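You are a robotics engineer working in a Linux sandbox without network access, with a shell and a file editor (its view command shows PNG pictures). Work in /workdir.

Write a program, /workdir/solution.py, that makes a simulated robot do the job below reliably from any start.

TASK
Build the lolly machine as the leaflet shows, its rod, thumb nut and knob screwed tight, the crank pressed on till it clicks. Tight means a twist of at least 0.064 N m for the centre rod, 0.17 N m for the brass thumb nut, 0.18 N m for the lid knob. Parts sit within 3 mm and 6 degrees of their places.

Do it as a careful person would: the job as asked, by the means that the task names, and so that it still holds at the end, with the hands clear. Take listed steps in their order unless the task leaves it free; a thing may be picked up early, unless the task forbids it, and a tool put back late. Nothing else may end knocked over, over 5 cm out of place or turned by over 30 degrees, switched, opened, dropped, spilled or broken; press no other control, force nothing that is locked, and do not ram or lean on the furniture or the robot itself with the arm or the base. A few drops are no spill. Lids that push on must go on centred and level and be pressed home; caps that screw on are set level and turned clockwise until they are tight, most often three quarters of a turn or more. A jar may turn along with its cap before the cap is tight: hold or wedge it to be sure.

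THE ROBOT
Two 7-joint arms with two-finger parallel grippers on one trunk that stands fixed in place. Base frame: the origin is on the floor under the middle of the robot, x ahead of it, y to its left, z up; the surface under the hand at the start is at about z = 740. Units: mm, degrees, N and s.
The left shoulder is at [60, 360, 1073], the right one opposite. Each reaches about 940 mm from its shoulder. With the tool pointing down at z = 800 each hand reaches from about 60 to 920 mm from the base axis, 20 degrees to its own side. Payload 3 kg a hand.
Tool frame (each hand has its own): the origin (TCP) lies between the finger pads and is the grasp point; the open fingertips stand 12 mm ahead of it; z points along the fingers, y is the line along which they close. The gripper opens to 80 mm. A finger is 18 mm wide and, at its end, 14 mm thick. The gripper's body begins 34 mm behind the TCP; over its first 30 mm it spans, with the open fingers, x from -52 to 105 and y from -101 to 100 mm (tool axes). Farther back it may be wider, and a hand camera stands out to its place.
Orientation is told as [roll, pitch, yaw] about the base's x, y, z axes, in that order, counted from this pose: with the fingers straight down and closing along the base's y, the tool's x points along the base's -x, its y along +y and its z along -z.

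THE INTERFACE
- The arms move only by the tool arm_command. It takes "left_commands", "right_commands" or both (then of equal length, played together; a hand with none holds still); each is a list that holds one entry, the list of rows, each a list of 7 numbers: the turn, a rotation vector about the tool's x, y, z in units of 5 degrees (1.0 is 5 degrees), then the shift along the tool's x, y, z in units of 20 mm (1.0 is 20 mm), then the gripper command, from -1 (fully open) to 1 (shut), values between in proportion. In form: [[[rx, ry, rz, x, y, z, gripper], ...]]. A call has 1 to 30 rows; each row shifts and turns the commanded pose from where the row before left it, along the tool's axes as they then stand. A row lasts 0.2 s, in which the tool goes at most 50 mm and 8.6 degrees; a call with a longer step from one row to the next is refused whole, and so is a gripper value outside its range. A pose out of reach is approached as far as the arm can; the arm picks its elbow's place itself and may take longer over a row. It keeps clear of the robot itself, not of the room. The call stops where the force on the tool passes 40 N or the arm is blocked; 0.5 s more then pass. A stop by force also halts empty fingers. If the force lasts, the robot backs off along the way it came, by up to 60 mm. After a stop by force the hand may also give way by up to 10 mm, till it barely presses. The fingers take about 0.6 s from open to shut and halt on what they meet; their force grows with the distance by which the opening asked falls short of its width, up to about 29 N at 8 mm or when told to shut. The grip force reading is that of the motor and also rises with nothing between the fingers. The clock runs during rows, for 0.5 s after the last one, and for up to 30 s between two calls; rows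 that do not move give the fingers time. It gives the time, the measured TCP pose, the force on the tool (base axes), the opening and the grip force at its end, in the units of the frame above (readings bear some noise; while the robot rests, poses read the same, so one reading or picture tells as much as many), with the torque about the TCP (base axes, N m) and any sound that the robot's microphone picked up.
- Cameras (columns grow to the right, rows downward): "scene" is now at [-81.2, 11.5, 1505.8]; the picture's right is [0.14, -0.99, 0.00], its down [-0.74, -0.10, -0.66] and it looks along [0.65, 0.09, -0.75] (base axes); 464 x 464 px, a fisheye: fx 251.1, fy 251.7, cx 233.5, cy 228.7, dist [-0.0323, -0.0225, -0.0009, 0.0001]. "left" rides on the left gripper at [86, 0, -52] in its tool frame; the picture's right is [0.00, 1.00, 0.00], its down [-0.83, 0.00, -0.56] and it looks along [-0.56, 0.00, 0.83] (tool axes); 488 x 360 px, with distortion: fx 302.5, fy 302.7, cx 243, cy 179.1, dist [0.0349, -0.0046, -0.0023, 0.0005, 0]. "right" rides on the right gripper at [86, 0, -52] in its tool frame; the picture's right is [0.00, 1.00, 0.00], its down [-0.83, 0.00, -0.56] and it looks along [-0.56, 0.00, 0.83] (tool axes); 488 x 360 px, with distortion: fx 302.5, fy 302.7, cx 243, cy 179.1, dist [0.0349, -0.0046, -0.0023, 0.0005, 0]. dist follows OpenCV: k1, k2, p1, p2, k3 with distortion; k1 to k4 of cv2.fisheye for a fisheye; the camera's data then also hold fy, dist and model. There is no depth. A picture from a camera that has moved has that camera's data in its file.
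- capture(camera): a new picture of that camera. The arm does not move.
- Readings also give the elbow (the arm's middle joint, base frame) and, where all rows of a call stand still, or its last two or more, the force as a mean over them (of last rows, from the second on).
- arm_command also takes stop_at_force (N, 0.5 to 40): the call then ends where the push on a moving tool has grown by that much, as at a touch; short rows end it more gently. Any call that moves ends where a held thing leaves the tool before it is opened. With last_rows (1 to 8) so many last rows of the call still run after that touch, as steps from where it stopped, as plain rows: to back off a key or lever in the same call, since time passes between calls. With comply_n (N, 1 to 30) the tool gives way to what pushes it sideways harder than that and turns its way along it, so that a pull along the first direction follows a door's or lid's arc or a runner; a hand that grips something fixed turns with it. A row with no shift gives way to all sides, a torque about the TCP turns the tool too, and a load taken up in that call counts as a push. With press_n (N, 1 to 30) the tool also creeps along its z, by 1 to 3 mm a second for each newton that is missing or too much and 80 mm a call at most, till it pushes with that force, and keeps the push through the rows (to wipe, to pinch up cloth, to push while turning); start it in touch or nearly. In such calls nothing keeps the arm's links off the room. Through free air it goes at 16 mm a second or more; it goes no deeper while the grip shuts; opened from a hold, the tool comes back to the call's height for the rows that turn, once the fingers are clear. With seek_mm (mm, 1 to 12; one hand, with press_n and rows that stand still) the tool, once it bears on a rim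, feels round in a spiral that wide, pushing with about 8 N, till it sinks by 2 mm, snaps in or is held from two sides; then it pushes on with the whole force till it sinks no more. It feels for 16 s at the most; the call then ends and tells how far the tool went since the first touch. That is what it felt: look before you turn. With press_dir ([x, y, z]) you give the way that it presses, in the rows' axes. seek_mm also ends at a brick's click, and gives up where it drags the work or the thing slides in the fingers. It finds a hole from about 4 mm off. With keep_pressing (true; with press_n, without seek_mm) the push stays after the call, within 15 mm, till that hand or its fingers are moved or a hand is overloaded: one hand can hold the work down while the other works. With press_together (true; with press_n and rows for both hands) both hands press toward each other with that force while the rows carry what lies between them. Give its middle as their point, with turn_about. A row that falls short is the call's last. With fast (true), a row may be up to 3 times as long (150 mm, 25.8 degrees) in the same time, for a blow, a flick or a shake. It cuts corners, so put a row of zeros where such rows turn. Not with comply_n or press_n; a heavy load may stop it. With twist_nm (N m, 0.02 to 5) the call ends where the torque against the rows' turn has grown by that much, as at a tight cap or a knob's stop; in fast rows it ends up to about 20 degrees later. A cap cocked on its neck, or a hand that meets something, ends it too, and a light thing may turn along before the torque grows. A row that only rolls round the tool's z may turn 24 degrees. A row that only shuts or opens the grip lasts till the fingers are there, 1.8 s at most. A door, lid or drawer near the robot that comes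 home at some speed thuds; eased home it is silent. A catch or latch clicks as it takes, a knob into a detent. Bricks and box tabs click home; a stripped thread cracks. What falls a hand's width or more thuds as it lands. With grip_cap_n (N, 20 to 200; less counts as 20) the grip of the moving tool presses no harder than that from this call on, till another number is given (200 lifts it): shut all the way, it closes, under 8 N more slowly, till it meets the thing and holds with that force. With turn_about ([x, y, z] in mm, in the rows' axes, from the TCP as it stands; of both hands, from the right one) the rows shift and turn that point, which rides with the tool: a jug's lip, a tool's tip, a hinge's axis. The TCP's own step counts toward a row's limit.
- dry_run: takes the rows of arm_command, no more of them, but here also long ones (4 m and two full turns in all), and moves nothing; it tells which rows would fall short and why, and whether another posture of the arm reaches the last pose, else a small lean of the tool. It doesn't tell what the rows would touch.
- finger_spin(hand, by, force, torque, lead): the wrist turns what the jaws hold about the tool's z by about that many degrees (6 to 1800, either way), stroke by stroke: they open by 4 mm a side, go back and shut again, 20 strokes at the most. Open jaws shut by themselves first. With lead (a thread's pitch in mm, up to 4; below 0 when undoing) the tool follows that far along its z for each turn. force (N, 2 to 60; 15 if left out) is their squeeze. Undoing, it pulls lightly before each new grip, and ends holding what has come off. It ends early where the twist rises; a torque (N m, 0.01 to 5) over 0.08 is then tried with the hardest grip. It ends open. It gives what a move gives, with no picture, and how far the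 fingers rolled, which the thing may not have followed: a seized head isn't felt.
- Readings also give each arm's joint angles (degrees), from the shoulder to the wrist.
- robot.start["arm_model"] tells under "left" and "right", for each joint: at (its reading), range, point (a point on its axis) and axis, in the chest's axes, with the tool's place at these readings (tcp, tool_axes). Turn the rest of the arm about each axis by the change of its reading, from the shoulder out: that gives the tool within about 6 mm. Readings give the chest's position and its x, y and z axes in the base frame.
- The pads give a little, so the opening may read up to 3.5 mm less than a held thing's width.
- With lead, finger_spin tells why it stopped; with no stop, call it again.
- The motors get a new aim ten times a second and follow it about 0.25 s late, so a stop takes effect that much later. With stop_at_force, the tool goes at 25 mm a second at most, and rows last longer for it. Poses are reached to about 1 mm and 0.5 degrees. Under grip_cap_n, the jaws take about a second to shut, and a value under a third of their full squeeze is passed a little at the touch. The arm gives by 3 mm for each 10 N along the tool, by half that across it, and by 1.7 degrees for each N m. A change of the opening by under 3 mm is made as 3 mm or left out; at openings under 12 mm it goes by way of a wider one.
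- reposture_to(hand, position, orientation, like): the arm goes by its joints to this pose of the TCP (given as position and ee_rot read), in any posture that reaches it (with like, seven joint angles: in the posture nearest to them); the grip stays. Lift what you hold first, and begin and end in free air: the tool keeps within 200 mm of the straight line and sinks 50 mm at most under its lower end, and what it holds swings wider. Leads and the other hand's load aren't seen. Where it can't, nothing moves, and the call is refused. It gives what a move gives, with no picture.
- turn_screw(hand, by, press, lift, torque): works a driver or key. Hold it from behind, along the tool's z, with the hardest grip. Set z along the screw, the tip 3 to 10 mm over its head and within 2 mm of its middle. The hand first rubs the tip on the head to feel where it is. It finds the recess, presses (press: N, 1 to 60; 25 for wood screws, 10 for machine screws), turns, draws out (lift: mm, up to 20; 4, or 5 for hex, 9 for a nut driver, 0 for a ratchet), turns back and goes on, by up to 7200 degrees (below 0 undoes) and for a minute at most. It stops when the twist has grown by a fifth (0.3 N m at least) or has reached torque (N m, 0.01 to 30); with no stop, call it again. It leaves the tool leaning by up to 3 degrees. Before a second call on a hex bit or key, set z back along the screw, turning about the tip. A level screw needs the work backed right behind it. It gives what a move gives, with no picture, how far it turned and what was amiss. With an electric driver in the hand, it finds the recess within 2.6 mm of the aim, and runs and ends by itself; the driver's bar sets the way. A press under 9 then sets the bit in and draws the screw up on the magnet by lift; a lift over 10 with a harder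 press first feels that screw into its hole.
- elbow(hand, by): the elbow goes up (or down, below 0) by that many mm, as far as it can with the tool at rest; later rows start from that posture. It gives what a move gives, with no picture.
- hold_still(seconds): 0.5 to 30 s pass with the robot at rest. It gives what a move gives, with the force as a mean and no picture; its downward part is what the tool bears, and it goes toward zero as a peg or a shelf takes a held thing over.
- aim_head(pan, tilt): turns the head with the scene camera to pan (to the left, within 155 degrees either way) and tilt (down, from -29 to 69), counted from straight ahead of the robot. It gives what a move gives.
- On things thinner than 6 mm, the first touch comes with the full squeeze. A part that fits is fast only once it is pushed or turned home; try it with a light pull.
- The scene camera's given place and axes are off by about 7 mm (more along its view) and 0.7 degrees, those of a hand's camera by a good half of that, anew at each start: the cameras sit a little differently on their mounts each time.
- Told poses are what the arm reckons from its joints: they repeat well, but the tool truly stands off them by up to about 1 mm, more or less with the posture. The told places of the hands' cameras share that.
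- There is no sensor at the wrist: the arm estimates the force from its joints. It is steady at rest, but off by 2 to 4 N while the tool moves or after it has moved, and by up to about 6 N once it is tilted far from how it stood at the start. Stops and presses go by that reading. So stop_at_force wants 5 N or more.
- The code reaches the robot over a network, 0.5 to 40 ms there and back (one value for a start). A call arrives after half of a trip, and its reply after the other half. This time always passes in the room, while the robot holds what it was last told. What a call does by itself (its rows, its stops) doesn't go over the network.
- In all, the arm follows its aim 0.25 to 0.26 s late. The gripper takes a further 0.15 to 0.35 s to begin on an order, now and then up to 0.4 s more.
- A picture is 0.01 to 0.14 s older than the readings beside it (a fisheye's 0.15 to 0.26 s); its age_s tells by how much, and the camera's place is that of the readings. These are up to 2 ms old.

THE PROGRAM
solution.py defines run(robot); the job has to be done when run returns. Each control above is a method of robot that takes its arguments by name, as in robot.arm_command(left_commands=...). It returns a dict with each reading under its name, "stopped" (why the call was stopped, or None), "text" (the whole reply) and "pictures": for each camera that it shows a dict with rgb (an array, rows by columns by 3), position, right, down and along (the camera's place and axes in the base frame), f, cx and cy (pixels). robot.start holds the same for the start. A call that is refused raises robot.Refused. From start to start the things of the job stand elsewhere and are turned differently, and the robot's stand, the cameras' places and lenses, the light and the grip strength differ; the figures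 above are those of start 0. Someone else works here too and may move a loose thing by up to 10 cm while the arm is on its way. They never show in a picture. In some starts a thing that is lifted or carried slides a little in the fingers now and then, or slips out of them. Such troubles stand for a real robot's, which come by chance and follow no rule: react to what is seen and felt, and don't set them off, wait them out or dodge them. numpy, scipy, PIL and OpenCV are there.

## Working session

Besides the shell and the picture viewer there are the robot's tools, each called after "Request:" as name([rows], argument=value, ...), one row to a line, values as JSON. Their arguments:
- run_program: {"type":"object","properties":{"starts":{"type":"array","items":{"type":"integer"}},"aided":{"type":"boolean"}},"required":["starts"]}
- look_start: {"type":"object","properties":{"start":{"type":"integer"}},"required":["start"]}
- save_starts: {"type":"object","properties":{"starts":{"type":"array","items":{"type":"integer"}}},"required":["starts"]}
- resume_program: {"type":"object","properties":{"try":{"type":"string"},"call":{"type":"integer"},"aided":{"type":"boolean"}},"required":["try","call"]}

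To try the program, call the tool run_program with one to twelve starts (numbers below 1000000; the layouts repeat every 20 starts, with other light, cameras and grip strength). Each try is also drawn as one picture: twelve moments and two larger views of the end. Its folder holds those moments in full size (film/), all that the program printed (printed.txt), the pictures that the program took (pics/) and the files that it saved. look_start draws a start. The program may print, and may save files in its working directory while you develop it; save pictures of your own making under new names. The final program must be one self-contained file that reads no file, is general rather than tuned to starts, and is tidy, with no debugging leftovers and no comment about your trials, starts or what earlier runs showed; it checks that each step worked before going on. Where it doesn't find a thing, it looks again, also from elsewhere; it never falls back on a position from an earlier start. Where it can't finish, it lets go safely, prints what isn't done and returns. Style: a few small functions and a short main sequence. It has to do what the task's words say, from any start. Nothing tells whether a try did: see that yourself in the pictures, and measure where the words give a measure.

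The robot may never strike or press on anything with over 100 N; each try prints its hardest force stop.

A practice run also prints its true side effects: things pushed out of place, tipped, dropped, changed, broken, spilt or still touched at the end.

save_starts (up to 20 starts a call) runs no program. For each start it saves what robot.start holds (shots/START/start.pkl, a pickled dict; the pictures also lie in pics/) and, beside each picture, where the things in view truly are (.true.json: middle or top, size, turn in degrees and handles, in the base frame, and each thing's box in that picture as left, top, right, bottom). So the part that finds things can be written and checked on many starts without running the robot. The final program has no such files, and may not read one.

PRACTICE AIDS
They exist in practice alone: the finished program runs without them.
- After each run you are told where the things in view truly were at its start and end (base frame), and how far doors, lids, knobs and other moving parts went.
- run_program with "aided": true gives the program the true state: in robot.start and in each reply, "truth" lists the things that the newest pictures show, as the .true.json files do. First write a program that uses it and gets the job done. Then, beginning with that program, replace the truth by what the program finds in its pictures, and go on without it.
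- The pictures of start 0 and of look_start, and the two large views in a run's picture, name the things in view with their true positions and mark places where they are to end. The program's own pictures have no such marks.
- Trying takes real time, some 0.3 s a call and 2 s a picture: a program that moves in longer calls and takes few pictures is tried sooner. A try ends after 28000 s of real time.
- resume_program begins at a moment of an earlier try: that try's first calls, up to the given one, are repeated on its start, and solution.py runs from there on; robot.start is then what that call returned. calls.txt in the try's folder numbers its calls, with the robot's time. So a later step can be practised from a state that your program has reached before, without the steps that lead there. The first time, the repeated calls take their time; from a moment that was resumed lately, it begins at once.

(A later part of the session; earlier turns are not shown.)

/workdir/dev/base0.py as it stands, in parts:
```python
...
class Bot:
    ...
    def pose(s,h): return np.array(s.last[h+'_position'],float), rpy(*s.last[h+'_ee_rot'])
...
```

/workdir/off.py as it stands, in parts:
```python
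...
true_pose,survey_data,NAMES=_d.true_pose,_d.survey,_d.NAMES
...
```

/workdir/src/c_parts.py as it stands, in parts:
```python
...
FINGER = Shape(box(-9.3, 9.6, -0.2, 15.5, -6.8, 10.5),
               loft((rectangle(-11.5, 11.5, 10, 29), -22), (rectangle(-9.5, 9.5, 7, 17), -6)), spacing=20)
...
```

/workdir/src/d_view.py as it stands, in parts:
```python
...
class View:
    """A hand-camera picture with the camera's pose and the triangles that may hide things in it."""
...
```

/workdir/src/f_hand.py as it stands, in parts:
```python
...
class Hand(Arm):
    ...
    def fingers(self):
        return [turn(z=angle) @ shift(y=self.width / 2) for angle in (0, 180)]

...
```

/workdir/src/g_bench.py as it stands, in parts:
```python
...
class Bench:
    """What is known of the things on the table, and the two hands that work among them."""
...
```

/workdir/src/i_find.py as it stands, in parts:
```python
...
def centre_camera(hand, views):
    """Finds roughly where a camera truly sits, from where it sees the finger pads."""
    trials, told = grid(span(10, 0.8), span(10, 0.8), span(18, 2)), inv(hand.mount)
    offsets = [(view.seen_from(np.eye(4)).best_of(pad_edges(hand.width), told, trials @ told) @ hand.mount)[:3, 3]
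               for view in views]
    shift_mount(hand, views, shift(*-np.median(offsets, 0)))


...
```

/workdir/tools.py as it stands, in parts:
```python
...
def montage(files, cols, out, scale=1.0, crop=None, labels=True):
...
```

```bash
cd /workdir && cat src/f_hand.py src/g_bench.py
```

```text
# ---------------------------------------------------------------- moving a hand

class Trouble(Exception):
    """A step did not go as it should."""


class Hand(Arm):
    """One arm with its gripper and camera, and its latest readings."""

    def __init__(self, robot, side):
        super().__init__(side, robot.start)
        self.robot, self.side = robot, side
        self.read(robot.start)
        self.opening, self.load, self.held = 80, None, None
        picture = robot.start['pictures'][side]
        camera = shift(*picture['position'])
        camera[:3, :3] = Rotation.from_matrix(np.transpose([picture[k] for k in ('right', 'down', 'along')])).as_matrix()
        self.mount = inv(self.pose) @ camera

    def read(self, reply):
        position, angles, self.joints, self.force, self.torque, self.width = (
            np.array(reply[f'{self.side}_{key}'], float)
            for key in ('position', 'ee_rot', 'joint angles', 'contact_force', 'wrist_torque', 'width'))
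        self.pose = shift(*position) @ turn(z=angles[2]) @ turn(y=angles[1]) @ turn(x=angles[0]) @ DOWN
        self.text, self.stopped = reply['text'], reply['stopped']

    def call(self, control, **arguments):
        self.read(getattr(self.robot, control)(**arguments))

    def play(self, steps, **options):
        """Plays steps (three shifts and three turns each, in the tool's axes) until the robot stops them."""
        rows = [[*map(float, (*step[3:] / 5, *step[:3] / 20, 1 - self.opening / 40))] for step in steps]
        for first in range(0, len(rows), 30):
            self.call('arm_command', **{f'{self.side}_commands': [rows[first:first + 30]]}, **options)
            if self.stopped:
                break
        return self.stopped

    def move(self, *poses, speed=240.0, **options):
        """Goes through the poses, easing in and out, at up to `speed` mm a second. Tells why it stopped, if it did."""
        path = [self.pose, *poses]
        legs = np.linalg.norm([as_six(inv(a) @ b).reshape(2, 3) for a, b in itertools.pairwise(path)], axis=2)
        marks = np.r_[0, np.cumsum((legs / (speed / 5, min(speed / 12, 8.3))).max(1) + 1e-4)]
        count = np.arange(1, int(marks[-1] + min(marks[-1], speed / 100) + 1) + 1)
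        pace = np.minimum(np.minimum(count, count[::-1]), 1 + speed / 100)
        stations = between(path, marks, np.r_[0, np.cumsum(pace)] * marks[-1] / pace.sum())
        return self.play([as_six(inv(a) @ b) for a, b in itertools.pairwise(stations)], **options)

    def stay(self, rows=2, **options):
        return self.play(np.zeros((rows, 6)), **options)

    def reach(self, *poses, speed=240.0):
        """Goes through free air."""
        if self.move(*poses, speed=speed) or np.linalg.norm(as_six(inv(self.pose) @ poses[-1])) > 8:
            raise Trouble(f'the {self.side} hand was held up: {self.stopped or "out of reach"}')

    def settle(self, pose, speed=100.0):
        """Goes through free air and takes out what is left of the error."""
        for _ in range(4):
            self.reach(pose, speed=speed)
            if np.linalg.norm(as_six(inv(self.pose) @ pose)) < 0.4:
                break

    def grip(self, opening):
        self.opening = opening
        self.stay(1)

    def load_spheres(self):
        if not self.load:
            return []
        shape = SHAPES[self.load]
        if self.load == 'rod':
            return [(*carry(self.held, (0, 0, z)), 12) for z in range(8, 170, 20)]
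        return [(*carry(self.held, shape.middle), shape.radius)]

    def bulk(self):
        return self.spheres(self.joints[None], self.width, self.load_spheres())[0]

    def fingers(self):
        return [turn(z=angle) @ shift(y=self.width / 2) for angle in (0, 180)]

    def look(self):
        self.stay(1)
        picture = self.robot.capture(camera=self.side)['pictures'][self.side]
        return View(picture, self.pose @ self.mount, [(FINGER, self.pose @ finger) for finger in self.fingers()])

    def route(self, goal, height):
        """Poses and postures on the way up to a height, across, and down to the goal; None if out of reach."""
        rise, fall = (np.linspace(pose, shift(z=max(height - pose[2, 3], 0)) @ pose, 5) for pose in (self.pose, goal))
        rising, rise_slack = self.postures(rise, self.joints)
        falling, fall_slack = self.postures(fall, self.postures([goal])[0][0])
        crossing = np.linspace(rising[-1], falling[-1], 26)[1:-1]
        cross = self.links(crossing)[:, -1] @ self.tool
        cross[:, 2, 3] = np.linspace(rise[-1, 2, 3], fall[-1, 2, 3], 26)[1:-1]
        if min(*rise_slack[1:], *fall_slack) < -5:
            return None
        return np.concatenate([rise[1:], cross, fall[::-1]]), np.concatenate([rising[1:], crossing, falling[::-1]])


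# ---------------------------------------------------------------- the bench

def prisms(name, pose):
    """The room that a thing takes, as upright prisms: (pose of the top, half sizes, rounding)."""
    if name in BOXES:
        return [(pose @ shift(x, y, top), (a, b), 0) for x, y, a, b, top in BOXES[name]]
    points, middle = carry(pose, SHAPES[name].points), carry(pose, SHAPES[name].middle)[:2]
    return [(shift(*middle, points[:, 2].max()), (0, 0), np.linalg.norm(points[:, :2] - middle, axis=1).max())]


def gap_to(spheres, obstacles):
    """The least gap of each set of spheres to the prisms."""
    gap = np.full(len(spheres), 999.0)
    for pose, half, rounding in obstacles:
        local = carry(inv(pose), spheres[..., :3])
        aside = np.maximum(np.linalg.norm(np.maximum(abs(local[..., :2]) - half, 0), axis=-1) - rounding, 0)
        gap = np.minimum(gap, (np.hypot(aside, np.maximum(local[..., 2], 0)) - spheres[..., 3]).min(1))
    return gap


def gap_between(spheres, others):
    """The least gap of each set of spheres to one other set."""
    distance = np.linalg.norm(spheres[:, :, None, :3] - others[:, :3], axis=-1)
    return (distance - spheres[:, :, None, 3] - others[:, 3]).min((1, 2))


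class Bench:
    """What is known of the things on the table, and the two hands that work among them."""

    def __init__(self, robot):
        self.hands = [Hand(robot, side) for side in ('left', 'right')]
        self.places, self.built = {}, []

    def other(self, hand):
        return self.hands[hand is self.hands[0]]

    def machine(self):
        body = self.places['body']
        return {'body': body, **{name: body @ SEATS[name] for name in self.built}}

    def obstacles(self, ignore=()):
        things = {**self.places, **(self.machine() if self.built else {})}
        bases = [(shift(*hand.pivots[0]), (0, 0), 110) for hand in self.hands]
        return bases + [prism for name, pose in things.items() if name not in ignore for prism in prisms(name, pose)]

    def rate(self, hand, poses, opening, ignore=()):
        """How much room, in mm or degrees, the arm has at each tool pose and on its way down to it."""
        poses = np.array(poses)
        joints, slack = hand.postures(poses)
        slack = np.minimum(slack, hand.postures(shift(z=130) @ poses, joints)[1])
        room = np.minimum(slack, gap_to(hand.spheres(joints, opening), self.obstacles(ignore)))
        return np.minimum(room, 12 + abs(joints[:, 5]))

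    def travel(self, hand, goal):
        """Takes a hand to a pose, across at the lowest height that clears everything."""
        other = self.other(hand)
        for height in np.arange(max(min(hand.pose[2, 3], goal[2, 3]), TABLE + 140), TABLE + 520, 30):
            route = hand.route(goal, height)
            if route:
                spheres = hand.spheres(route[1][3:-4], hand.width, hand.load_spheres())
                gap = np.minimum(gap_to(spheres, self.obstacles()), gap_between(spheres, other.bulk()))
                if gap.min() > min(25, gap[0] - 1, gap[-1] - 1) and gap.min() > 10:
                    hand.reach(*route[0][:-4])
                    return hand.reach(goal, speed=140)
        raise Trouble(f'the {hand.side} hand finds no clear way')

    def park(self, hand):
        rest = tool(330, 600 * hand.outward, TABLE + 300, 20 * hand.outward)
        if np.linalg.norm(hand.pose - rest) > 20:
            self.travel(hand, rest)
```

```bash
cd /workdir && cat src/h_skills.py src/i_find.py
```

```text
# ---------------------------------------------------------------- handling parts

def turns_of(name):
    """The turns about the upright that leave a part looking the same."""
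    return [np.eye(4)] if name in KEYED else [turn(z=yaw) for yaw in range(0, 360, 15)]


def plan(bench, name):
    """The best (room, hand, grip, turn on the table, turn in the machine) for fitting a part."""
    options, turns, grips = [], np.array(turns_of(name)), GRIPS[name]
    seat_turns = np.array([turn(z=yaw) for yaw in (0, -8, 8, -16, 16)]) if name == 'dish' else turns
    seats = bench.places['body'] @ SEATS[name] @ seat_turns
    for hand, grip in itertools.product(bench.hands, grips.poses):
        take = bench.rate(hand, bench.places[name] @ turns @ grip, grips.opening, [name])
        put = bench.rate(hand, seats @ grip, grips.opening, [name, *bench.machine()])
        options.append((min(take.max(), put.max()), hand, grip, turns[take.argmax()], seat_turns[put.argmax()]))
    return max(options, key=lambda option: option[0])


def measure(bench, hand, name):
    """Refines the place of a thing on the table from where the hand is now."""
    view, place = hand.look(), bench.places[name]
    spread = (3, 3, 0.1, 0, 0, 4 * (name in KEYED))
    pose, share = fit([view], SHAPES[name], place, spread, (8, 5, 3, 2, 2), shift(*place[:3, 3]))
    debug('measure', name, view, [(name, pose)], as_six(inv(place) @ pose), share)
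    bench.places[name] = pose


def take(bench, hand, name, grip):
    grips = GRIPS[name]
    bench.park(bench.other(hand))
    hand.opening = 80
    bench.travel(hand, shift(z=60) @ bench.places[name] @ grip)
    measure(bench, hand, name)
    goal = bench.places[name] @ grip
    hand.opening = grips.opening
    hand.reach(shift(z=25) @ goal)
    hand.settle(goal)
    hand.grip(0)
    hand.load, hand.held = name, inv(grip)
    del bench.places[name]
    debug('gripped', name, None, None, hand.width, hand.force)
    hand.reach(shift(z=50) @ goal, speed=100)


def measure_load(hand, view):
    name = hand.load
    spread = (1, 0.1, 0.05, 0.05, 3, 0.05) if name == 'coin' else (1, 0.5, 0.05, 1, 3, 1)
    pose, share = fit([view], SHAPES[name], hand.pose @ hand.held, spread, (10, 6, 4, 3, 2, 2), hand.pose)
    debug('load', name, view, [(name, pose)], as_six(inv(hand.pose) @ pose @ inv(hand.held)), share)
    hand.held = inv(hand.pose) @ pose
    view.blockers.append((SHAPES[name], pose))


def measure_machine(bench, view):
    body, names = bench.places['body'], [name for name in bench.machine()]
    seats = [SEATS.get(name, np.eye(4)) for name in names]

    def moved(values):
        return body @ nudge([*values[:3], 0, 0, values[3]])

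    values, shares = adjust(lambda v: [(view, SHAPES[name], inv(view.camera) @ moved(v) @ seat)
                                       for name, seat in zip(names, seats)], (3, 3, 0.1, 2), (8, 5, 3, 2, 2))
    bench.places['body'] = moved(values)
    debug('machine', '', view, list(bench.machine().items()), values, np.array(shares))


def aim_for(hand, goal):
    """The tool pose that brings the held part to a goal; a round part keeps the tool's heading."""
    if hand.load not in KEYED:
        goal = goal @ turn(z=yaw_of(inv(goal) @ hand.pose @ hand.held))
    return goal @ inv(hand.held)


def line_up(bench, hand, above):
    """Holds the load at an offset from its seat, going by a picture that shows both."""
    view = hand.look()
    measure_load(hand, view)
    measure_machine(bench, view)
    hand.settle(aim_for(hand, bench.places['body'] @ above @ SEATS[hand.load]))


def bring(bench, name, above):
    """Fetches a part and lines it up with its seat."""
    room, hand, grip, on_table_turn, in_machine_turn = plan(bench, name)
    debug('plan', name, None, None, hand.side, room)
    bench.places[name] = bench.places[name] @ on_table_turn
    take(bench, hand, name, grip)
    bench.travel(hand, bench.places['body'] @ above @ SEATS[name] @ in_machine_turn @ inv(hand.held))
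    line_up(bench, hand, above)
    return hand


def slot_in(bench, hand, gap):
    """Enters a plate corner first, along the slot's back wall, and lowers it to `gap` above its seat."""
    mouth = bench.places['body'] @ shift(0, -53.4, 82)
    corner = [(-17.5, -2, 4, 11), (-17.5, -2, -4.5, 11), (-17.5, 1, -4.5, 11), (-25.2, 1, -4.5, 11),
              (-25.8, 1, -5, 6), (-25.8, 0.6, -6, 3), (-25, 0, -8, 0)]
    path = [aim_for(hand, mouth @ shift(x, y, z) @ turn(y=-lean) @ shift(x=25)) for x, y, z, lean in corner]
    hand.settle(path[0])
    for pose in path[1:]:
        hand.move(pose, speed=25, stop_at_force=12)
        debug('slot', '', None, None, as_six(inv(mouth) @ hand.pose @ hand.held @ shift(x=-25)), hand.force @ mouth[:3, :3])
    hand.move(aim_for(hand, bench.places['body'] @ shift(z=gap) @ SEATS[hand.load]), speed=25, stop_at_force=8)


def brace_poses():
    """Tool poses in the body's frame with the shut fingertips just behind it, opposite the crank shaft."""
    poses = []
    for roll, (yaw, tilt) in itertools.product(span(50, 12.5), [(-90, -12), (-90, -25), (-90, -38), (90, 50)]):
        pose = turn(y=roll) @ tool(yaw=yaw, tilt=tilt)
        poses.append(shift(0, 42, 76) @ pose @ shift(-8.7 * np.sign(tilt), 0, -12))
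    return np.array(poses)


def plan_brace(bench, hand, pressing):
    """The room and the pose for the other hand to back the body while `hand` is at the pose `pressing`."""
    other, poses = bench.other(hand), bench.places['body'] @ brace_poses()
    apart = gap_between(other.spheres(other.postures(poses)[0], 0), hand.spheres(hand.postures([pressing])[0], 40)[0])
    room = np.minimum(bench.rate(other, poses, 0, bench.machine()), apart)
    return room.max(), poses[room.argmax()]


# ---------------------------------------------------------------- finding things

def survey(bench, hand):
    """Pictures of the hand's half of the table."""
    bench.park(bench.other(hand))
    hand.opening, views = 80, []
    for x, y in (400, 400), (400, 130), (620, 130), (620, 400):
        bench.travel(hand, tool(x, y * hand.outward, TABLE + 340, tilt=15))
        views.append(hand.look())
    return views


def shift_mount(hand, views, change):
    hand.mount = hand.mount @ change
    for view in views:
        view.camera = view.camera @ change


def centre_camera(hand, views):
    """Finds roughly where a camera truly sits, from where it sees the finger pads."""
    trials, told = grid(span(10, 0.8), span(10, 0.8), span(18, 2)), inv(hand.mount)
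    offsets = [(view.seen_from(np.eye(4)).best_of(pad_edges(hand.width), told, trials @ told) @ hand.mount)[:3, 3]
               for view in views]
    shift_mount(hand, views, shift(*-np.median(offsets, 0)))


def calibrate(bench, views):
    """Fits both cameras' mounts and the places of the bold parts to all the survey pictures at once."""
    names = [name for name in bench.places if name in ('body', 'bowl', 'rotor', 'guard', 'seat', 'plate', 'nut', 'lid', 'knob')]
    parts = [(h, n, view) for h, hand in enumerate(bench.hands) for view in views[hand] for n, name in enumerate(names)
             if view.inside(view.project(bench.places[name][:3, 3]), 10)]
    pads = [(h, view.seen_from(hand.mount), pad_edges(hand.width)) for h, hand in enumerate(bench.hands) for view in views[hand]]

    def place(values, n):
        x, y, yaw = values[18 + 3 * n:21 + 3 * n]
        return bench.places[names[n]] @ shift(x, y) @ turn(z=yaw)

    def scene(values):
        undo, places = [inv(nudge(six)) for six in values[:12].reshape(2, 6)], [place(values, n) for n in range(len(names))]
        return [(view, SHAPES[names[n]], undo[h] @ inv(view.camera) @ shift(*values[12 + 3 * h:15 + 3 * h]) @ places[n])
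                for h, n, view in parts] + [(view, wire, undo[h] @ inv(view.camera)) for h, view, wire in pads]

    values, _ = adjust(scene, [2, 2, 2, 0.4, 0.4, 0.4] * 2 + [0.3] * 6 + [3, 3, 1] * len(names), (6, 4, 3, 2, 2))
    debug('calibrated', '', None, None, values[:18])
    bench.places.update({name: place(values, n) for n, name in enumerate(names)})
    for hand, six in zip(bench.hands, values[:12].reshape(2, 6)):
        shift_mount(hand, views[hand], nudge(six))
```

```bash
cd /workdir && cat build.sh lg show.py off.py dev/h.py dev/common.py dev/e7.py dev/e8.py dev/e9.py
```

```text
#!/bin/bash
# build.sh dev/eN.py : dev build with harness
cd /workdir; cat src/[a-y]_*.py dev/h.py "$@" > solution.py; python3 -m py_compile solution.py
#!/bin/bash
cat $(ls -d /workdir/runs/$1* | tail -1)/log.txt | cut -c1-${2:-250}
# usage: show.py run cols scale d001 d002:z ...   (:z = zoom on items, :r = raw)
from dimfit import *
def dbg(run,tag):
    d=pickle.load(open(glob.glob('/workdir/runs/%s*/dbg/d%03d.pkl'%(run,int(tag)))[0],'rb'))
    return View(d['pic'],d['camera'],[(FINGER if n=='finger' else SHAPES[n],p) for n,p in d['blockers']]),d
if __name__=='__main__':
    ims=[]; sc=float(sys.argv[3])
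    for a in sys.argv[4:]:
        t,_,m=a.partition(':'); run=sys.argv[1]
        if '/' in t: run,t=t.split('/')
        v,d=dbg(run,t); items=[(SHAPES[n],p) for n,p in d['items'] or [] if n in SHAPES]
        if m=='r' or not items: im=cv2.resize((255*(v.rgb[::-1,::-1,::-1]/255.)**.7).astype(np.uint8),None,fx=sc,fy=sc,interpolation=cv2.INTER_CUBIC)
        else: im=overlay(v,items,size=int(400*sc)) if m=='z' else overlay(v,items,sc,999)
        cv2.putText(im,a+' '+d['what'],(3,im.shape[0]-5),0,0.45,(0,255,255),1); ims.append(im)
    montage(ims,int(sys.argv[2]),'/workdir/tmp/m.png')
import glob,pickle,time,sys,types
exec(''.join(open(f).read() for f in sorted(glob.glob('/workdir/src/[a-y]_*.py'))))
np.set_printoptions(suppress=True,linewidth=200,precision=1)
from tools import montage
import dimfit as _d
true_pose,survey_data,NAMES=_d.true_pose,_d.survey,_d.NAMES
LAY=pickle.load(open('/workdir/tmp/layouts.pkl','rb'))
def debug(*a): pass
def mkbench(k):
    r=types.SimpleNamespace(start=pickle.load(open('/workdir/shots/%d/start.pkl'%k,'rb')))
    b=Bench(r); b.places={n:true_pose(t) for n,t in LAY[k].items()}; return b
import pickle,time,os,glob
np.set_printoptions(suppress=True,precision=2,linewidth=200)
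NAMES={'lolly machine body':'body','catch dish':'dish','chute plate':'chute','coin mechanism':'coin','crank handle':'crank','centre rod':'rod','feed bowl':'bowl','portion rotor':'rotor','rotor guard':'guard','globe seat':'seat','clear globe':'globe','globe top plate':'plate','brass thumb nut':'nut','domed lid':'lid','lid knob':'knob','timber parts holder':'holder','lolly machine leaflet':'leaflet'}
DEV=dict(n=0,calls=0,clock=0,truth={},log=open('log.txt','a',buffering=1))
def fmt(v): return str(round(float(v),2)) if isinstance(v,(float,np.floating)) else str(v)
def say(*a): print('[%d %.0fs]'%(DEV['calls'],DEV['clock']),*map(fmt,a),file=DEV['log'])
def debug(what,name,view,items,*info):
    tag=''
    if view is not None:
        DEV['n']+=1; tag='d%03d'%DEV['n']; os.makedirs('dbg',exist_ok=True)
        pickle.dump(dict(pic=dict(rgb=view.rgb,f=view.focal[0],fy=view.focal[1],cx=view.centre[0],cy=view.centre[1],dist=view.dist),camera=view.camera,items=items,what=what,
            blockers=[('finger' if s is FINGER else [k for k in SHAPES if SHAPES[k] is s][0],p) for s,p in view.blockers],truth=dict(DEV['truth'])),open('dbg/'+tag+'.pkl','wb'))
    say(what,name,tag,*info)
class Spy:
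    def __init__(s,robot): s.r=robot; s.start=robot.start; s.Refused=robot.Refused
    def __getattr__(s,k):
        def f(**a):
            rep=getattr(s.r,k)(**a); DEV['calls']+=1; DEV['clock']=rep.get('clock',DEV['clock'])
            for t in rep.get('truth') or []: DEV['truth'][NAMES.get(t['name'])]={**t,'call':DEV['calls']}
            extra=[l for l in rep['text'].split('\n') if not l.startswith(('left_','right_','chest','head','clock','left joints','right joints'))]
            if extra and k!='capture': say('   >',k,' | '.join(extra))
            return rep
        return f
def true_pose(t):
    n=NAMES[t['name']]; c=t['centre']; b=shift(*c)@turn(z=t['yaw'])
    if n=='body': return on_table(*c[:2],t['yaw'])@shift(0,27)
    if n=='chute': return shift(*c[:2],751.7)@turn(z=t['yaw'])@turn(x=16)@shift(0,9,-14)
    if n=='coin': return shift(*c[:2],770.5)@turn(z=t['yaw'])@turn(x=t['tilt']-90)@shift(0,10,-23)
    if n=='crank': return b@turn(x=14)@shift(0,11,0)
    if n=='rod': return shift(*c[:2],746)
    return on_table(*c[:2],t['yaw'])
def tell(bench,*names):
    for n in names:
        t=DEV['truth'].get(n)
        if t: say('TRUTH',n,carry(inv(bench.places['body']),t['centre']),'yaw',wrap(t['yaw']-yaw_of(bench.places['body'])),'tilt',t['tilt'],np.array(t['foot_top_z'])-740,'@',t['call'])
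def begin(robot,state=None):
    robot=Spy(robot)
    if state:
        S=pickle.load(open(glob.glob('/workdir/runs/'+state.replace('#',os.getcwd().split('start')[-1]))[0],'rb')); robot.start={**S['start'],**{k:v for k,v in robot.start.items() if k not in('pictures','arm_model')}}; DEV['start']=S['start']
        bench=Bench(robot); bench.places,bench.built=S['places'],S['built']; DEV['calls']=S['calls']
        for h,d in zip(bench.hands,S['hands']): h.__dict__.update(d)
        return bench
    DEV['start']=robot.start; bench=Bench(robot)
    k=int(os.getcwd().split('start')[-1])%20
    views={h:survey(bench,h) for h in bench.hands[::-1]}
    for h in views: centre_camera(h,views[h])
    bench.places={n:true_pose(t) for n,t in pickle.load(open('/workdir/tmp/layouts.pkl','rb'))[k].items()}
    calibrate(bench,views); save(bench,'survey')
    return bench
def save(bench,tag):
    bench.hands[0].call('hold_still',seconds=0.5)
    pickle.dump(dict(start=DEV['start'],places=bench.places,built=bench.built,calls=DEV['calls'],hands=[{k:h.__dict__[k] for k in('mount','opening','load','held')} for h in bench.hands]),open(tag+'.pkl','wb'))
    say('SAVED',tag)
def snap(hand,what='snap',items=()):
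    debug(what,'',hand.look(),list(items))
def leave(bench,hand,name,opening,up=50):
    hand.grip(opening); hand.load=None; bench.built.append(name)
    hand.reach(shift(z=up)@hand.pose,speed=100); measure_machine(bench,hand.look()); tell(bench,'body',name); save(bench,name)
def off(bench,hand): return as_six(inv(bench.places['body']@SEATS[hand.load])@hand.pose@hand.held)
def lower(bench,hand,entry,gap,pecks=((0,0),(0,0),(0,.6),(0,-.6),(.8,0),(-.8,0))):
    name=hand.load
    for dx,dy in pecks:
        line_up(bench,hand,shift(dx,dy,entry+3))
        goal=lambda z: aim_for(hand,bench.places['body']@shift(dx,dy,z)@SEATS[name])
        hand.move(goal(max(entry-4,gap)),speed=6,stop_at_force=5)
        say('entry',dx,dy,off(bench,hand),hand.force,hand.torque)
        if not hand.stopped:
            hand.move(goal(gap),speed=25,stop_at_force=6); say('down',off(bench,hand),hand.force); return
        hand.reach(shift(z=4)@hand.pose,speed=50)
    raise Trouble('no entry')
def slide(bench,hand,*zs,speed=25):
    for z in zs:
        hand.move(aim_for(hand,bench.places['body']@shift(z=z)@SEATS[hand.load]),speed=speed,stop_at_force=5); say('down',z,off(bench,hand),hand.force)
    measure_load(hand,hand.look()); tell(bench,hand.load)
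def seek(bench,hand):
    hand.stay(3,press_n=6,seek_mm=3); say('sought',off(bench,hand),hand.force)
def spin(bench,hand,tq,lead):
    name=hand.load
    for i in range(3):
        hand.call('finger_spin',hand=hand.side,by=1080,force=25,torque=tq,lead=lead); t=hand.text; hand.opening=float(hand.width)
        say(off(bench,hand),hand.joints); snap(hand); tell(bench,name,'body')
        if 'twist' in t: break
def run(robot):
    bench=begin(robot,'019*/coin.pkl'); hand=bench.hands[0]; B=bench.places['body']
    hand.opening=0; hand.settle(B@tool(0,-55,135))
    for z in np.arange(129,111,-1.5):
        hand.move(B@tool(0,-55,z),speed=25); say(z,(inv(B)@hand.pose)[2,3]-12.5-100.5,hand.force)
        if hand.force[2]>20: break
    hand.reach(B@tool(0,-55,160)); snap(hand); tell(bench,'coin','body')
def run(robot):
    bench=begin(robot)
    hand=bring(bench,'dish',shift(z=20)); lower(bench,hand,5.7,1); leave(bench,hand,'dish',50)
    hand=bring(bench,'chute',shift(z=66)); slot_in(bench,hand,42); say('down',off(bench,hand)); leave(bench,hand,'chute',58)
    hand=bring(bench,'coin',shift(z=38)); slot_in(bench,hand,13); say('down',off(bench,hand)); leave(bench,hand,'coin',9)
    hand=bring(bench,'crank',shift(y=-16)); save(bench,'crank0')
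    other=bench.other(hand); B=bench.places['body']
    room,pose=plan_brace(bench,hand,aim_for(hand,B@SEATS['crank'])); say('brace',room,as_six(inv(B)@pose@inv(DOWN)))
    other.opening=0; away=B@shift(0,25,0)@inv(B)
    bench.travel(other,away@pose); snap(other)
    other.move(B@shift(0,-3,0)@inv(B)@pose,speed=15,stop_at_force=5); say('braced',as_six(inv(B)@other.pose@inv(pose)@B),other.force@B[:3,:3])
    line_up(bench,hand,shift(y=-11)); save(bench,'crank1')
def run(robot):
    bench=begin(robot,'029_start#/nut0.pkl'); hand=bench.hands[0]
    seek(bench,hand); slide(bench,hand,12); slide(bench,hand,0,speed=8); spin(bench,hand,0.25,1.25); save(bench,'nut1'); leave(bench,hand,'nut',40,up=60)
    hand=bring(bench,'lid',shift(z=57)); tell(bench,'lid'); slide(bench,hand,-3,speed=10); leave(bench,hand,'lid',80,up=70)
    hand=bring(bench,'knob',shift(z=23)); tell(bench,'knob'); slide(bench,hand,0,speed=8); save(bench,'knob0')
    if off(bench,hand)[2]>10: seek(bench,hand); slide(bench,hand,0,speed=8)
    spin(bench,hand,0.25,1.25); save(bench,'knob1'); leave(bench,hand,'knob',44,up=50)
```

```bash
cd /workdir && cat dimfit.py layouts.py tools.py; ls runs; ls tmp
```

```text
# offline: fit model dimensions
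import sys
exec(open('src/a_head.py').read()+open('src/b_shape.py').read()+open('src/c_parts.py').read()+open('src/d_view.py').read())
import meas, geo
from tools import montage
np.set_printoptions(suppress=True,linewidth=170,precision=2)
def cam(p):
    T=np.eye(4); u,_,vt=np.linalg.svd(geo.RM(p)); T[:3,:3]=u@vt; T[:3,3]=p['position']; return T
def V(n,d='runs/004_start0/'):
    p=meas.pic(n,d); return View(p,cam(p))
def overlay(view,items,scale=4,pad=12,gamma=0.7,size=None,camera=None):
    px=[]
    for i,(s,p) in enumerate(items):
        px.append(view.edge_points(s,inv(view.camera)@p,[(t,inv(view.camera)@q) for j,(t,q) in enumerate(list(items)+view.blockers) if j!=i])[1])
    px=np.concatenate(px)
    if len(px)==0: px=np.array([[0,0],[487,359.]])
    lo=np.maximum(px.min(0).astype(int)-pad,0); hi=np.minimum(px.max(0).astype(int)+pad,view.size)
    if size: scale=size/max(hi-lo)
    im=view.rgb[lo[1]:hi[1],lo[0]:hi[0],::-1]; im=(255*(im/255.)**gamma).astype(np.uint8)
    im=cv2.resize(im,None,fx=scale,fy=scale,interpolation=cv2.INTER_CUBIC)
    for u in (px-lo+0.5)*scale-0.5: cv2.circle(im,(int(u[0]*16),int(u[1]*16)),14,(0,255,0),-1,cv2.LINE_AA,4)
    return np.ascontiguousarray(im[::-1,::-1])
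class Lin:
    """shape whose points depend linearly on dims (topology frozen)"""
    def __init__(s,make,d0,keys,spacing=2.0):
        import builtins
        s.base=Shape(*make(**d0),spacing=spacing); s.D=[]
        rec=[]; orig=np.repeat
        def pts(d):
            # re-sample with the base counts
            out=[]; tr=[]
            for r0,r1 in zip(make(**d0),make(**d)):
                es=[]
                for rings in (r0,r1):
                    f=np.roll(rings,-1,1); a,b,c,dd=rings[:-1],f[:-1],f[1:],rings[1:]
                    n=unit(np.cross(c-a,dd-b)); first=0 if np.allclose(r0[0],r0[-1]) else 1
                    es.append(np.concatenate([np.stack([a,b,n,np.roll(n,1,0)],-2)[first:].reshape(-1,4,3),np.stack([a,dd,n,np.roll(n,1,1)],-2).reshape(-1,4,3)]))
                e,e1=es; L=np.linalg.norm(e[:,1]-e[:,0],axis=1); fl=(e[:,2]*e[:,3]).sum(1)
                cnt=np.where((L>1e-6)&(fl<0.9999),np.maximum(np.round(L/spacing),1),0).astype(int)
                w=np.repeat(np.arange(len(e)),cnt); al=(np.arange(len(w))-np.repeat(np.cumsum(cnt)-cnt,cnt)+0.5)/cnt[w]
                out.append(e1[w,0]+(e1[w,1]-e1[w,0])*al[:,None])
            return np.concatenate(out)
        for k in keys: s.D.append((pts({**d0,k:d0[k]+0.01})-s.base.points)/0.01)
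    def at(s,v):
        import copy
        b=copy.copy(s.base); b.points=s.base.points+np.tensordot(v,np.array(s.D),1) if len(v) else b.points; return b
def adjust2(scene,spread,reaches):
    spread=np.asarray(spread,float); x=np.zeros(len(spread))
    for reach in reaches:
        E=scene(x); PE=[scene(x+0.01*e) for e in np.eye(len(x))]; parts=[]
        for k,(view,sh,pose) in enumerate(E):
            sight=unit(inv(pose)[:3,3]-sh.points); fc=np.einsum('nij,nj->ni',sh.normals,sight)>.02; ct=fc[:,0]!=fc[:,1]
            seen=np.flatnonzero(ct|(fc[:,0]&sh.sharp)); seen=seen[view.inside(view.lens(carry(pose,sh.points[seen])))]
            sd=unit(np.cross(sight,sh.tangents)); jut=(sh.corners*sd).sum(1,keepdims=True)*ct[:,None]; ins=-(jut-np.sign(jut))*sd
            pts=lambda s:(s.points+s.rounding*ins)[seen]
            bl=[(s,inv(view.camera)@p) for s,p in view.blockers]
            seen=seen[~hidden(carry(pose,(sh.points+.2*sh.corners)[seen]),[(sh,pose),*bl])]
            px=view.lens(carry(pose,pts(sh))); n=unit((view.lens(carry(pose,pts(sh)+.1*sh.tangents[seen]))-px)[:,::-1]*(1,-1))
            J=np.stack([((view.lens(carry(P[k][2],pts(P[k][1])))-px)*n).sum(1)*100 for P in PE],1)
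            parts.append((*view.nearest_edges(px,n,reach),J))
        o,w,J=map(np.concatenate,zip(*parts)); st=np.zeros(len(x))
        for width in np.geomspace(reach/2,reach/4,6):
            W=J.T*w/(1+((J@st-o)/width)**2)**2; st=np.linalg.solve(W@J+np.diag(spread**-2),W@o-x/spread**2)
        x=x+st
    return x,[(w*(abs(J@st-o)<.8)).sum()/max(len(o),15) for o,w,J in parts]
def dimfit(make,d0,keys,groups,rounds=3,pose_spread=(3,3,0.3,0,0,3),view_spread=0.25,reach=(4,3,2),dspread=1.5,spacing=2.0):
    """groups: list of (views,pose)"""
    d=dict(d0); poses=[g[1] for g in groups]; free=np.flatnonzero(pose_spread)
    nv=sum(len(g[0]) for g in groups)
    for it in range(rounds):
        L=Lin(make,d,keys,spacing); nk=len(keys)
        def P(v,i):
            six=np.zeros(6); six[free]=v[nk+i*len(free):nk+(i+1)*len(free)]; return poses[i]@nudge(six)
        def scene(v):
            sh=L.at(v[:nk]); sh.rounding=d.get('rd',0)+(v[keys.index('rd')] if 'rd' in keys else 0); out=[]; k=nk+len(groups)*len(free)
            for i,(views,_) in enumerate(groups):
                for w in views:
                    out.append((w,sh,inv(shift(*v[k:k+3])@w.camera)@P(v,i))); k+=3
            return out
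        v,sh=adjust2(scene,np.r_[[dspread]*nk,np.tile(np.array(pose_spread)[free],len(groups)),[view_spread/4]*(3*nv)],reach if it==0 else (2,2))
        sc=scene(v)
        for k,x in zip(keys,v): d[k]=round(d[k]+x,2)
        poses=[P(v,i) for i in range(len(groups))]
    print({k:float(d[k]) for k in d}); print('  shares',np.array(sh),'pose',[as_six(p) for p in poses],'vshift',abs(v[-3*nv:]).max().round(2))
    return d,poses

from layouts import NAMES
import pickle,glob,time
DOWN=np.diag([-1.,1,-1,1])
def true_pose(t):
    n=NAMES[t['name']]; c=t['centre']; b=shift(*c)@turn(z=t['yaw'])
    if n=='body': return on_table(*c[:2],t['yaw'])@shift(0,27)
    if n=='chute': return shift(*c[:2],751.7)@turn(z=t['yaw'])@turn(x=16)@shift(0,9,-14)
    if n=='coin': return shift(*c[:2],770.5)@turn(z=t['yaw'])@turn(x=t['tilt']-90)@shift(0,10,-23)
    if n=='crank': return b@turn(x=14)@shift(0,11,0)
    if n=='rod': return shift(*c[:2],746)
    return on_table(*c[:2],t['yaw'])
def survey(k): return pickle.load(open(glob.glob('/workdir/runs/00[789]_start%d/survey.pkl'%(k+20))[0],'rb'))
import json,glob,pickle,numpy as np
NAMES={'lolly machine body':'body','catch dish':'dish','chute plate':'chute','coin mechanism':'coin','crank handle':'crank','centre rod':'rod','feed bowl':'bowl','portion rotor':'rotor','rotor guard':'guard','globe seat':'seat','clear globe':'globe','globe top plate':'plate','brass thumb nut':'nut','domed lid':'lid','lid knob':'knob','timber parts holder':'holder','lolly machine leaflet':'leaflet'}
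def layout(k):
    out={}
    for f in glob.glob('/workdir/shots/%d/pics/*.true.json'%k):
        for t in json.load(open(f))['things']: out[NAMES.get(t['name'],t['name'])]=t
    S=pickle.load(open(glob.glob('/workdir/runs/00[789]_start%d/survey.pkl'%(k+20))[0],'rb'))
    for d in S['data']:
        for t in d['truth'] or []: out.setdefault(NAMES.get(t['name'],t['name']),t)
    return out
if __name__=='__main__':
    L=[layout(k) for k in range(20)]; pickle.dump(L,open('/workdir/tmp/layouts.pkl','wb'))
    import cv2
    from tools import montage
    ims=[]
    for k,l in enumerate(L):
        s=0.32; im=np.full((290,380,3),255,np.uint8)
        P=lambda x,y:(int(190-y*s),int(290-(x-200)*s))
        for n,t in l.items():
            x,y,_=t['centre']; a=np.radians(t['yaw']); R=np.array([[np.cos(a),-np.sin(a)],[np.sin(a),np.cos(a)]])
            w,d=t['size'][:2]
            if n in('body','holder','leaflet','chute','crank'):
                c=[(-w/2,-d/2),(w/2,-d/2),(w/2,d/2),(-w/2,d/2)]
                cv2.polylines(im,[np.array([P(*(R@q+(x,y))) for q in c])],True,(0,0,255) if n=='body' else (0,0,0),1)
                if n in('body','chute','crank'): cv2.arrowedLine(im,P(x,y),P(*(R@(0,-d/2-60)+(x,y))),(0,0,255),1)
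            else: cv2.circle(im,P(x,y),int(w/2*s),(255,0,0),1)
            cv2.putText(im,n[:3],P(x,y),0,0.35,(0,110,0),1)
        cv2.putText(im,str(k),(5,15),0,0.6,(0,0,0),2); cv2.rectangle(im,(0,0),(379,289),(0,0,0),1); ims.append(im)
        print(k,len(l),l['body']['centre'][:2],l['body']['yaw'],[n for n in NAMES.values() if n not in l])
    montage(ims,5,'/workdir/tmp/m.png')
import cv2, numpy as np, sys, json, glob, os
def montage(files, cols, out, scale=1.0, crop=None, labels=True):
    ims=[]
    for f in files:
        im=cv2.imread(f) if isinstance(f,str) else f
        if crop: im=im[crop[1]:crop[3],crop[0]:crop[2]]
        im=cv2.resize(im,None,fx=scale,fy=scale,interpolation=cv2.INTER_CUBIC if scale>1 else cv2.INTER_AREA)
        if labels and isinstance(f,str): cv2.putText(im,os.path.basename(f)[:-4],(3,12),0,0.4,(0,255,255),1)
        ims.append(im)
    h=max(i.shape[0] for i in ims); w=max(i.shape[1] for i in ims)
    rows=(len(ims)+cols-1)//cols
    M=np.zeros((rows*h,cols*w,3),np.uint8)
    for k,i in enumerate(ims):
        M[k//cols*h:k//cols*h+i.shape[0],k%cols*w:k%cols*w+i.shape[1]]=i
    cv2.imwrite(out,M)
if __name__=='__main__':
    cols=int(sys.argv[1]); scale=float(sys.argv[2]); montage(sys.argv[4:],cols,sys.argv[3],scale)
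002_start1
003_start16
004_start0
005_start0
007_start20
008_start21
008_start22
008_start23
008_start24
008_start25
008_start26
008_start27
008_start28
008_start29
008_start30
008_start31
008_start32
009_start33
009_start34
009_start35
009_start36
009_start37
009_start38
009_start39
010_start0
011_start18
012_start18
013_start0
014_start0
015_start0
016_start2
017_start2
018_start22
019_start22
020_start22
021_start22
021_start42
021_start62
022_start22
022_start42
022_start62
023_start22
024_start22
025_start22
026_start22
027_start22
028_start22
029_start22
030_start22
031_start22
c1.py
c2.py
c3.py
cal0.pkl
f1.py
f2.py
f3.py
layouts.pkl
m.png
m0.png
m1.png
m2.png
mounts.pkl
p1.py
p2.py
x.py
```

View /workdir/start0/pics/000_scene.png

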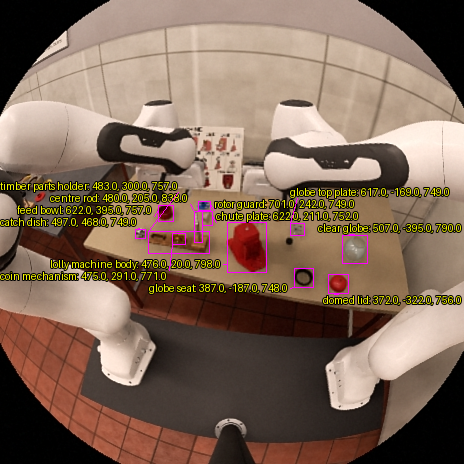

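```bash
cd /workdir && cat tmp/c3.py | head -50; cat > sv.py <<'EOF'
# offline survey bench: sv.load(k) -> bench, views
from off import *
import off
def load(k,centre=True):
    S=survey_data(k); r=types.SimpleNamespace(start=S['start']) if 'start' in S else types.SimpleNamespace(start=pickle.load(open('/workdir/shots/%d/start.pkl'%k,'rb')))
    b=Bench(r); views={h:[] for h in b.hands}
    for d in S['data'][:8]:
        h=b.hands[d['hand']=='right']; h.pose=np.array(d['tool']); h.width=np.array(d['width'])
        views[h].append(View(d['pic'],h.pose@h.mount,[(FINGER,h.pose@f) for f in h.fingers()]))
    if centre:
        for h in views: centre_camera(h,views[h])
    return b,views
EOF
cat > tmp/x.py <<'EOF'
from sv import *
S=survey_data(3); print(S.keys(),len(S['data']),[ (d['hand'],np.round(np.array(d['tool'])[:3,3])) for d in S['data']])
ims=[]
for k in (3,):
    t=time.time(); b,views=load(k); print(time.time()-t)
    for h in views:
        for v in views[h]: ims.append(v.rgb[:,:,::-1].copy())
montage(ims,4,'tmp/m.png')
EOF
python3 - < tmp/x.py
```

```text
from dimfit import *
Mo=pickle.load(open('tmp/mounts.pkl','rb')); G=grid(span(9,.75),span(9,.75),span(16,2)); out=[]
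for k in range(20):
  S=survey(k); t0=time.time(); M={}; M0={}; Vs=[]; P={}; E=[]
  for h in('left','right'):
    D=[d for d in S['data'] if d['hand']==h]
    M0[h]=mt=inv(D[0]['tool'])@cam(D[0]['pic'])
    o=np.array([(View(d['pic'],np.eye(4)).best_of(pad_edges(d['width']),inv(mt),G@inv(mt))@mt)[:3,3] for d in D[:4]])
    M[h]=mt@shift(*-np.median(o,0))
    for d in D:
        v=View(d['pic'],d['tool']@M[h],[(FINGER,d['tool']@turn(z=a)@shift(y=d['width']/2)) for a in(0,180)]); v.h=h
        Vs.append((View(d['pic'],M[h]),pad_edges(d['width']),h))
        for t in d['truth']:
            n=NAMES[t['name']]
            if n in('body','bowl','rotor','guard','seat','lid','knob','nut','plate'):
                P[n]=true_pose(t)
                if v.inside(v.project(np.array(t['centre'])),10) and d['width']>50: E.append((v,n))
  names=sorted({n for _,n in E})
  def scene(x):
      m=dict(left=inv(nudge(x[:6])),right=inv(nudge(x[6:12]))); Q={n:P[n]@nudge([x[18+3*i],x[19+3*i],0,0,0,x[20+3*i]]) for i,n in enumerate(names)}
      o=dict(left=shift(*x[12:15]),right=shift(*x[15:18]))
      return [(v,SHAPES[n],m[v.h]@inv(v.camera)@o[v.h]@Q[n]) for v,n in E]+[(v,w,m[h]@inv(v.camera)) for v,w,h in Vs]
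  x,sh=adjust(scene,[2,2,2,.4,.4,.4]*2+[.3]*6+[3,3,1]*len(names),(6,4,3,2,2))
  e=[as_six(inv(M0[h]@nudge(Mo[k,h]))@M[h]@nudge(x[6*i:6*i+6])) for i,h in enumerate(M)]; out+=e
  print(k,e[0],e[1],x[18:].reshape(-1,3)[:,:2].std().round(2),np.min(sh[-10:]).round(2),round(time.time()-t0,1))
print(np.mean(out,0),np.std(out,0))
dict_keys(['data', 'J', 'start']) 10 [('left', array([ 619.,  400., 1082.])), ('right', array([ 620., -130., 1081.])), ('left', array([ 620.,  131., 1080.])), ('right', array([ 621., -399., 1080.])), ('left', array([ 401.,  130., 1080.])), ('right', array([ 402., -400., 1080.])), ('left', array([ 400.,  398., 1080.])), ('right', array([ 400., -132., 1080.])), ('left', array([ 400.,  400., 1080.])), ('right', array([ 400., -131., 1080.]))]Traceback (most recent call last):
  File "<stdin>", line 5, in <module>
  File "/workdir/sv.py", line 6, in load
    b=Bench(r); views={h:[] for h in b.hands}
  File "<string>", line 615, in __init__
  File "<string>", line 500, in __init__
KeyError: 'pictures'
```

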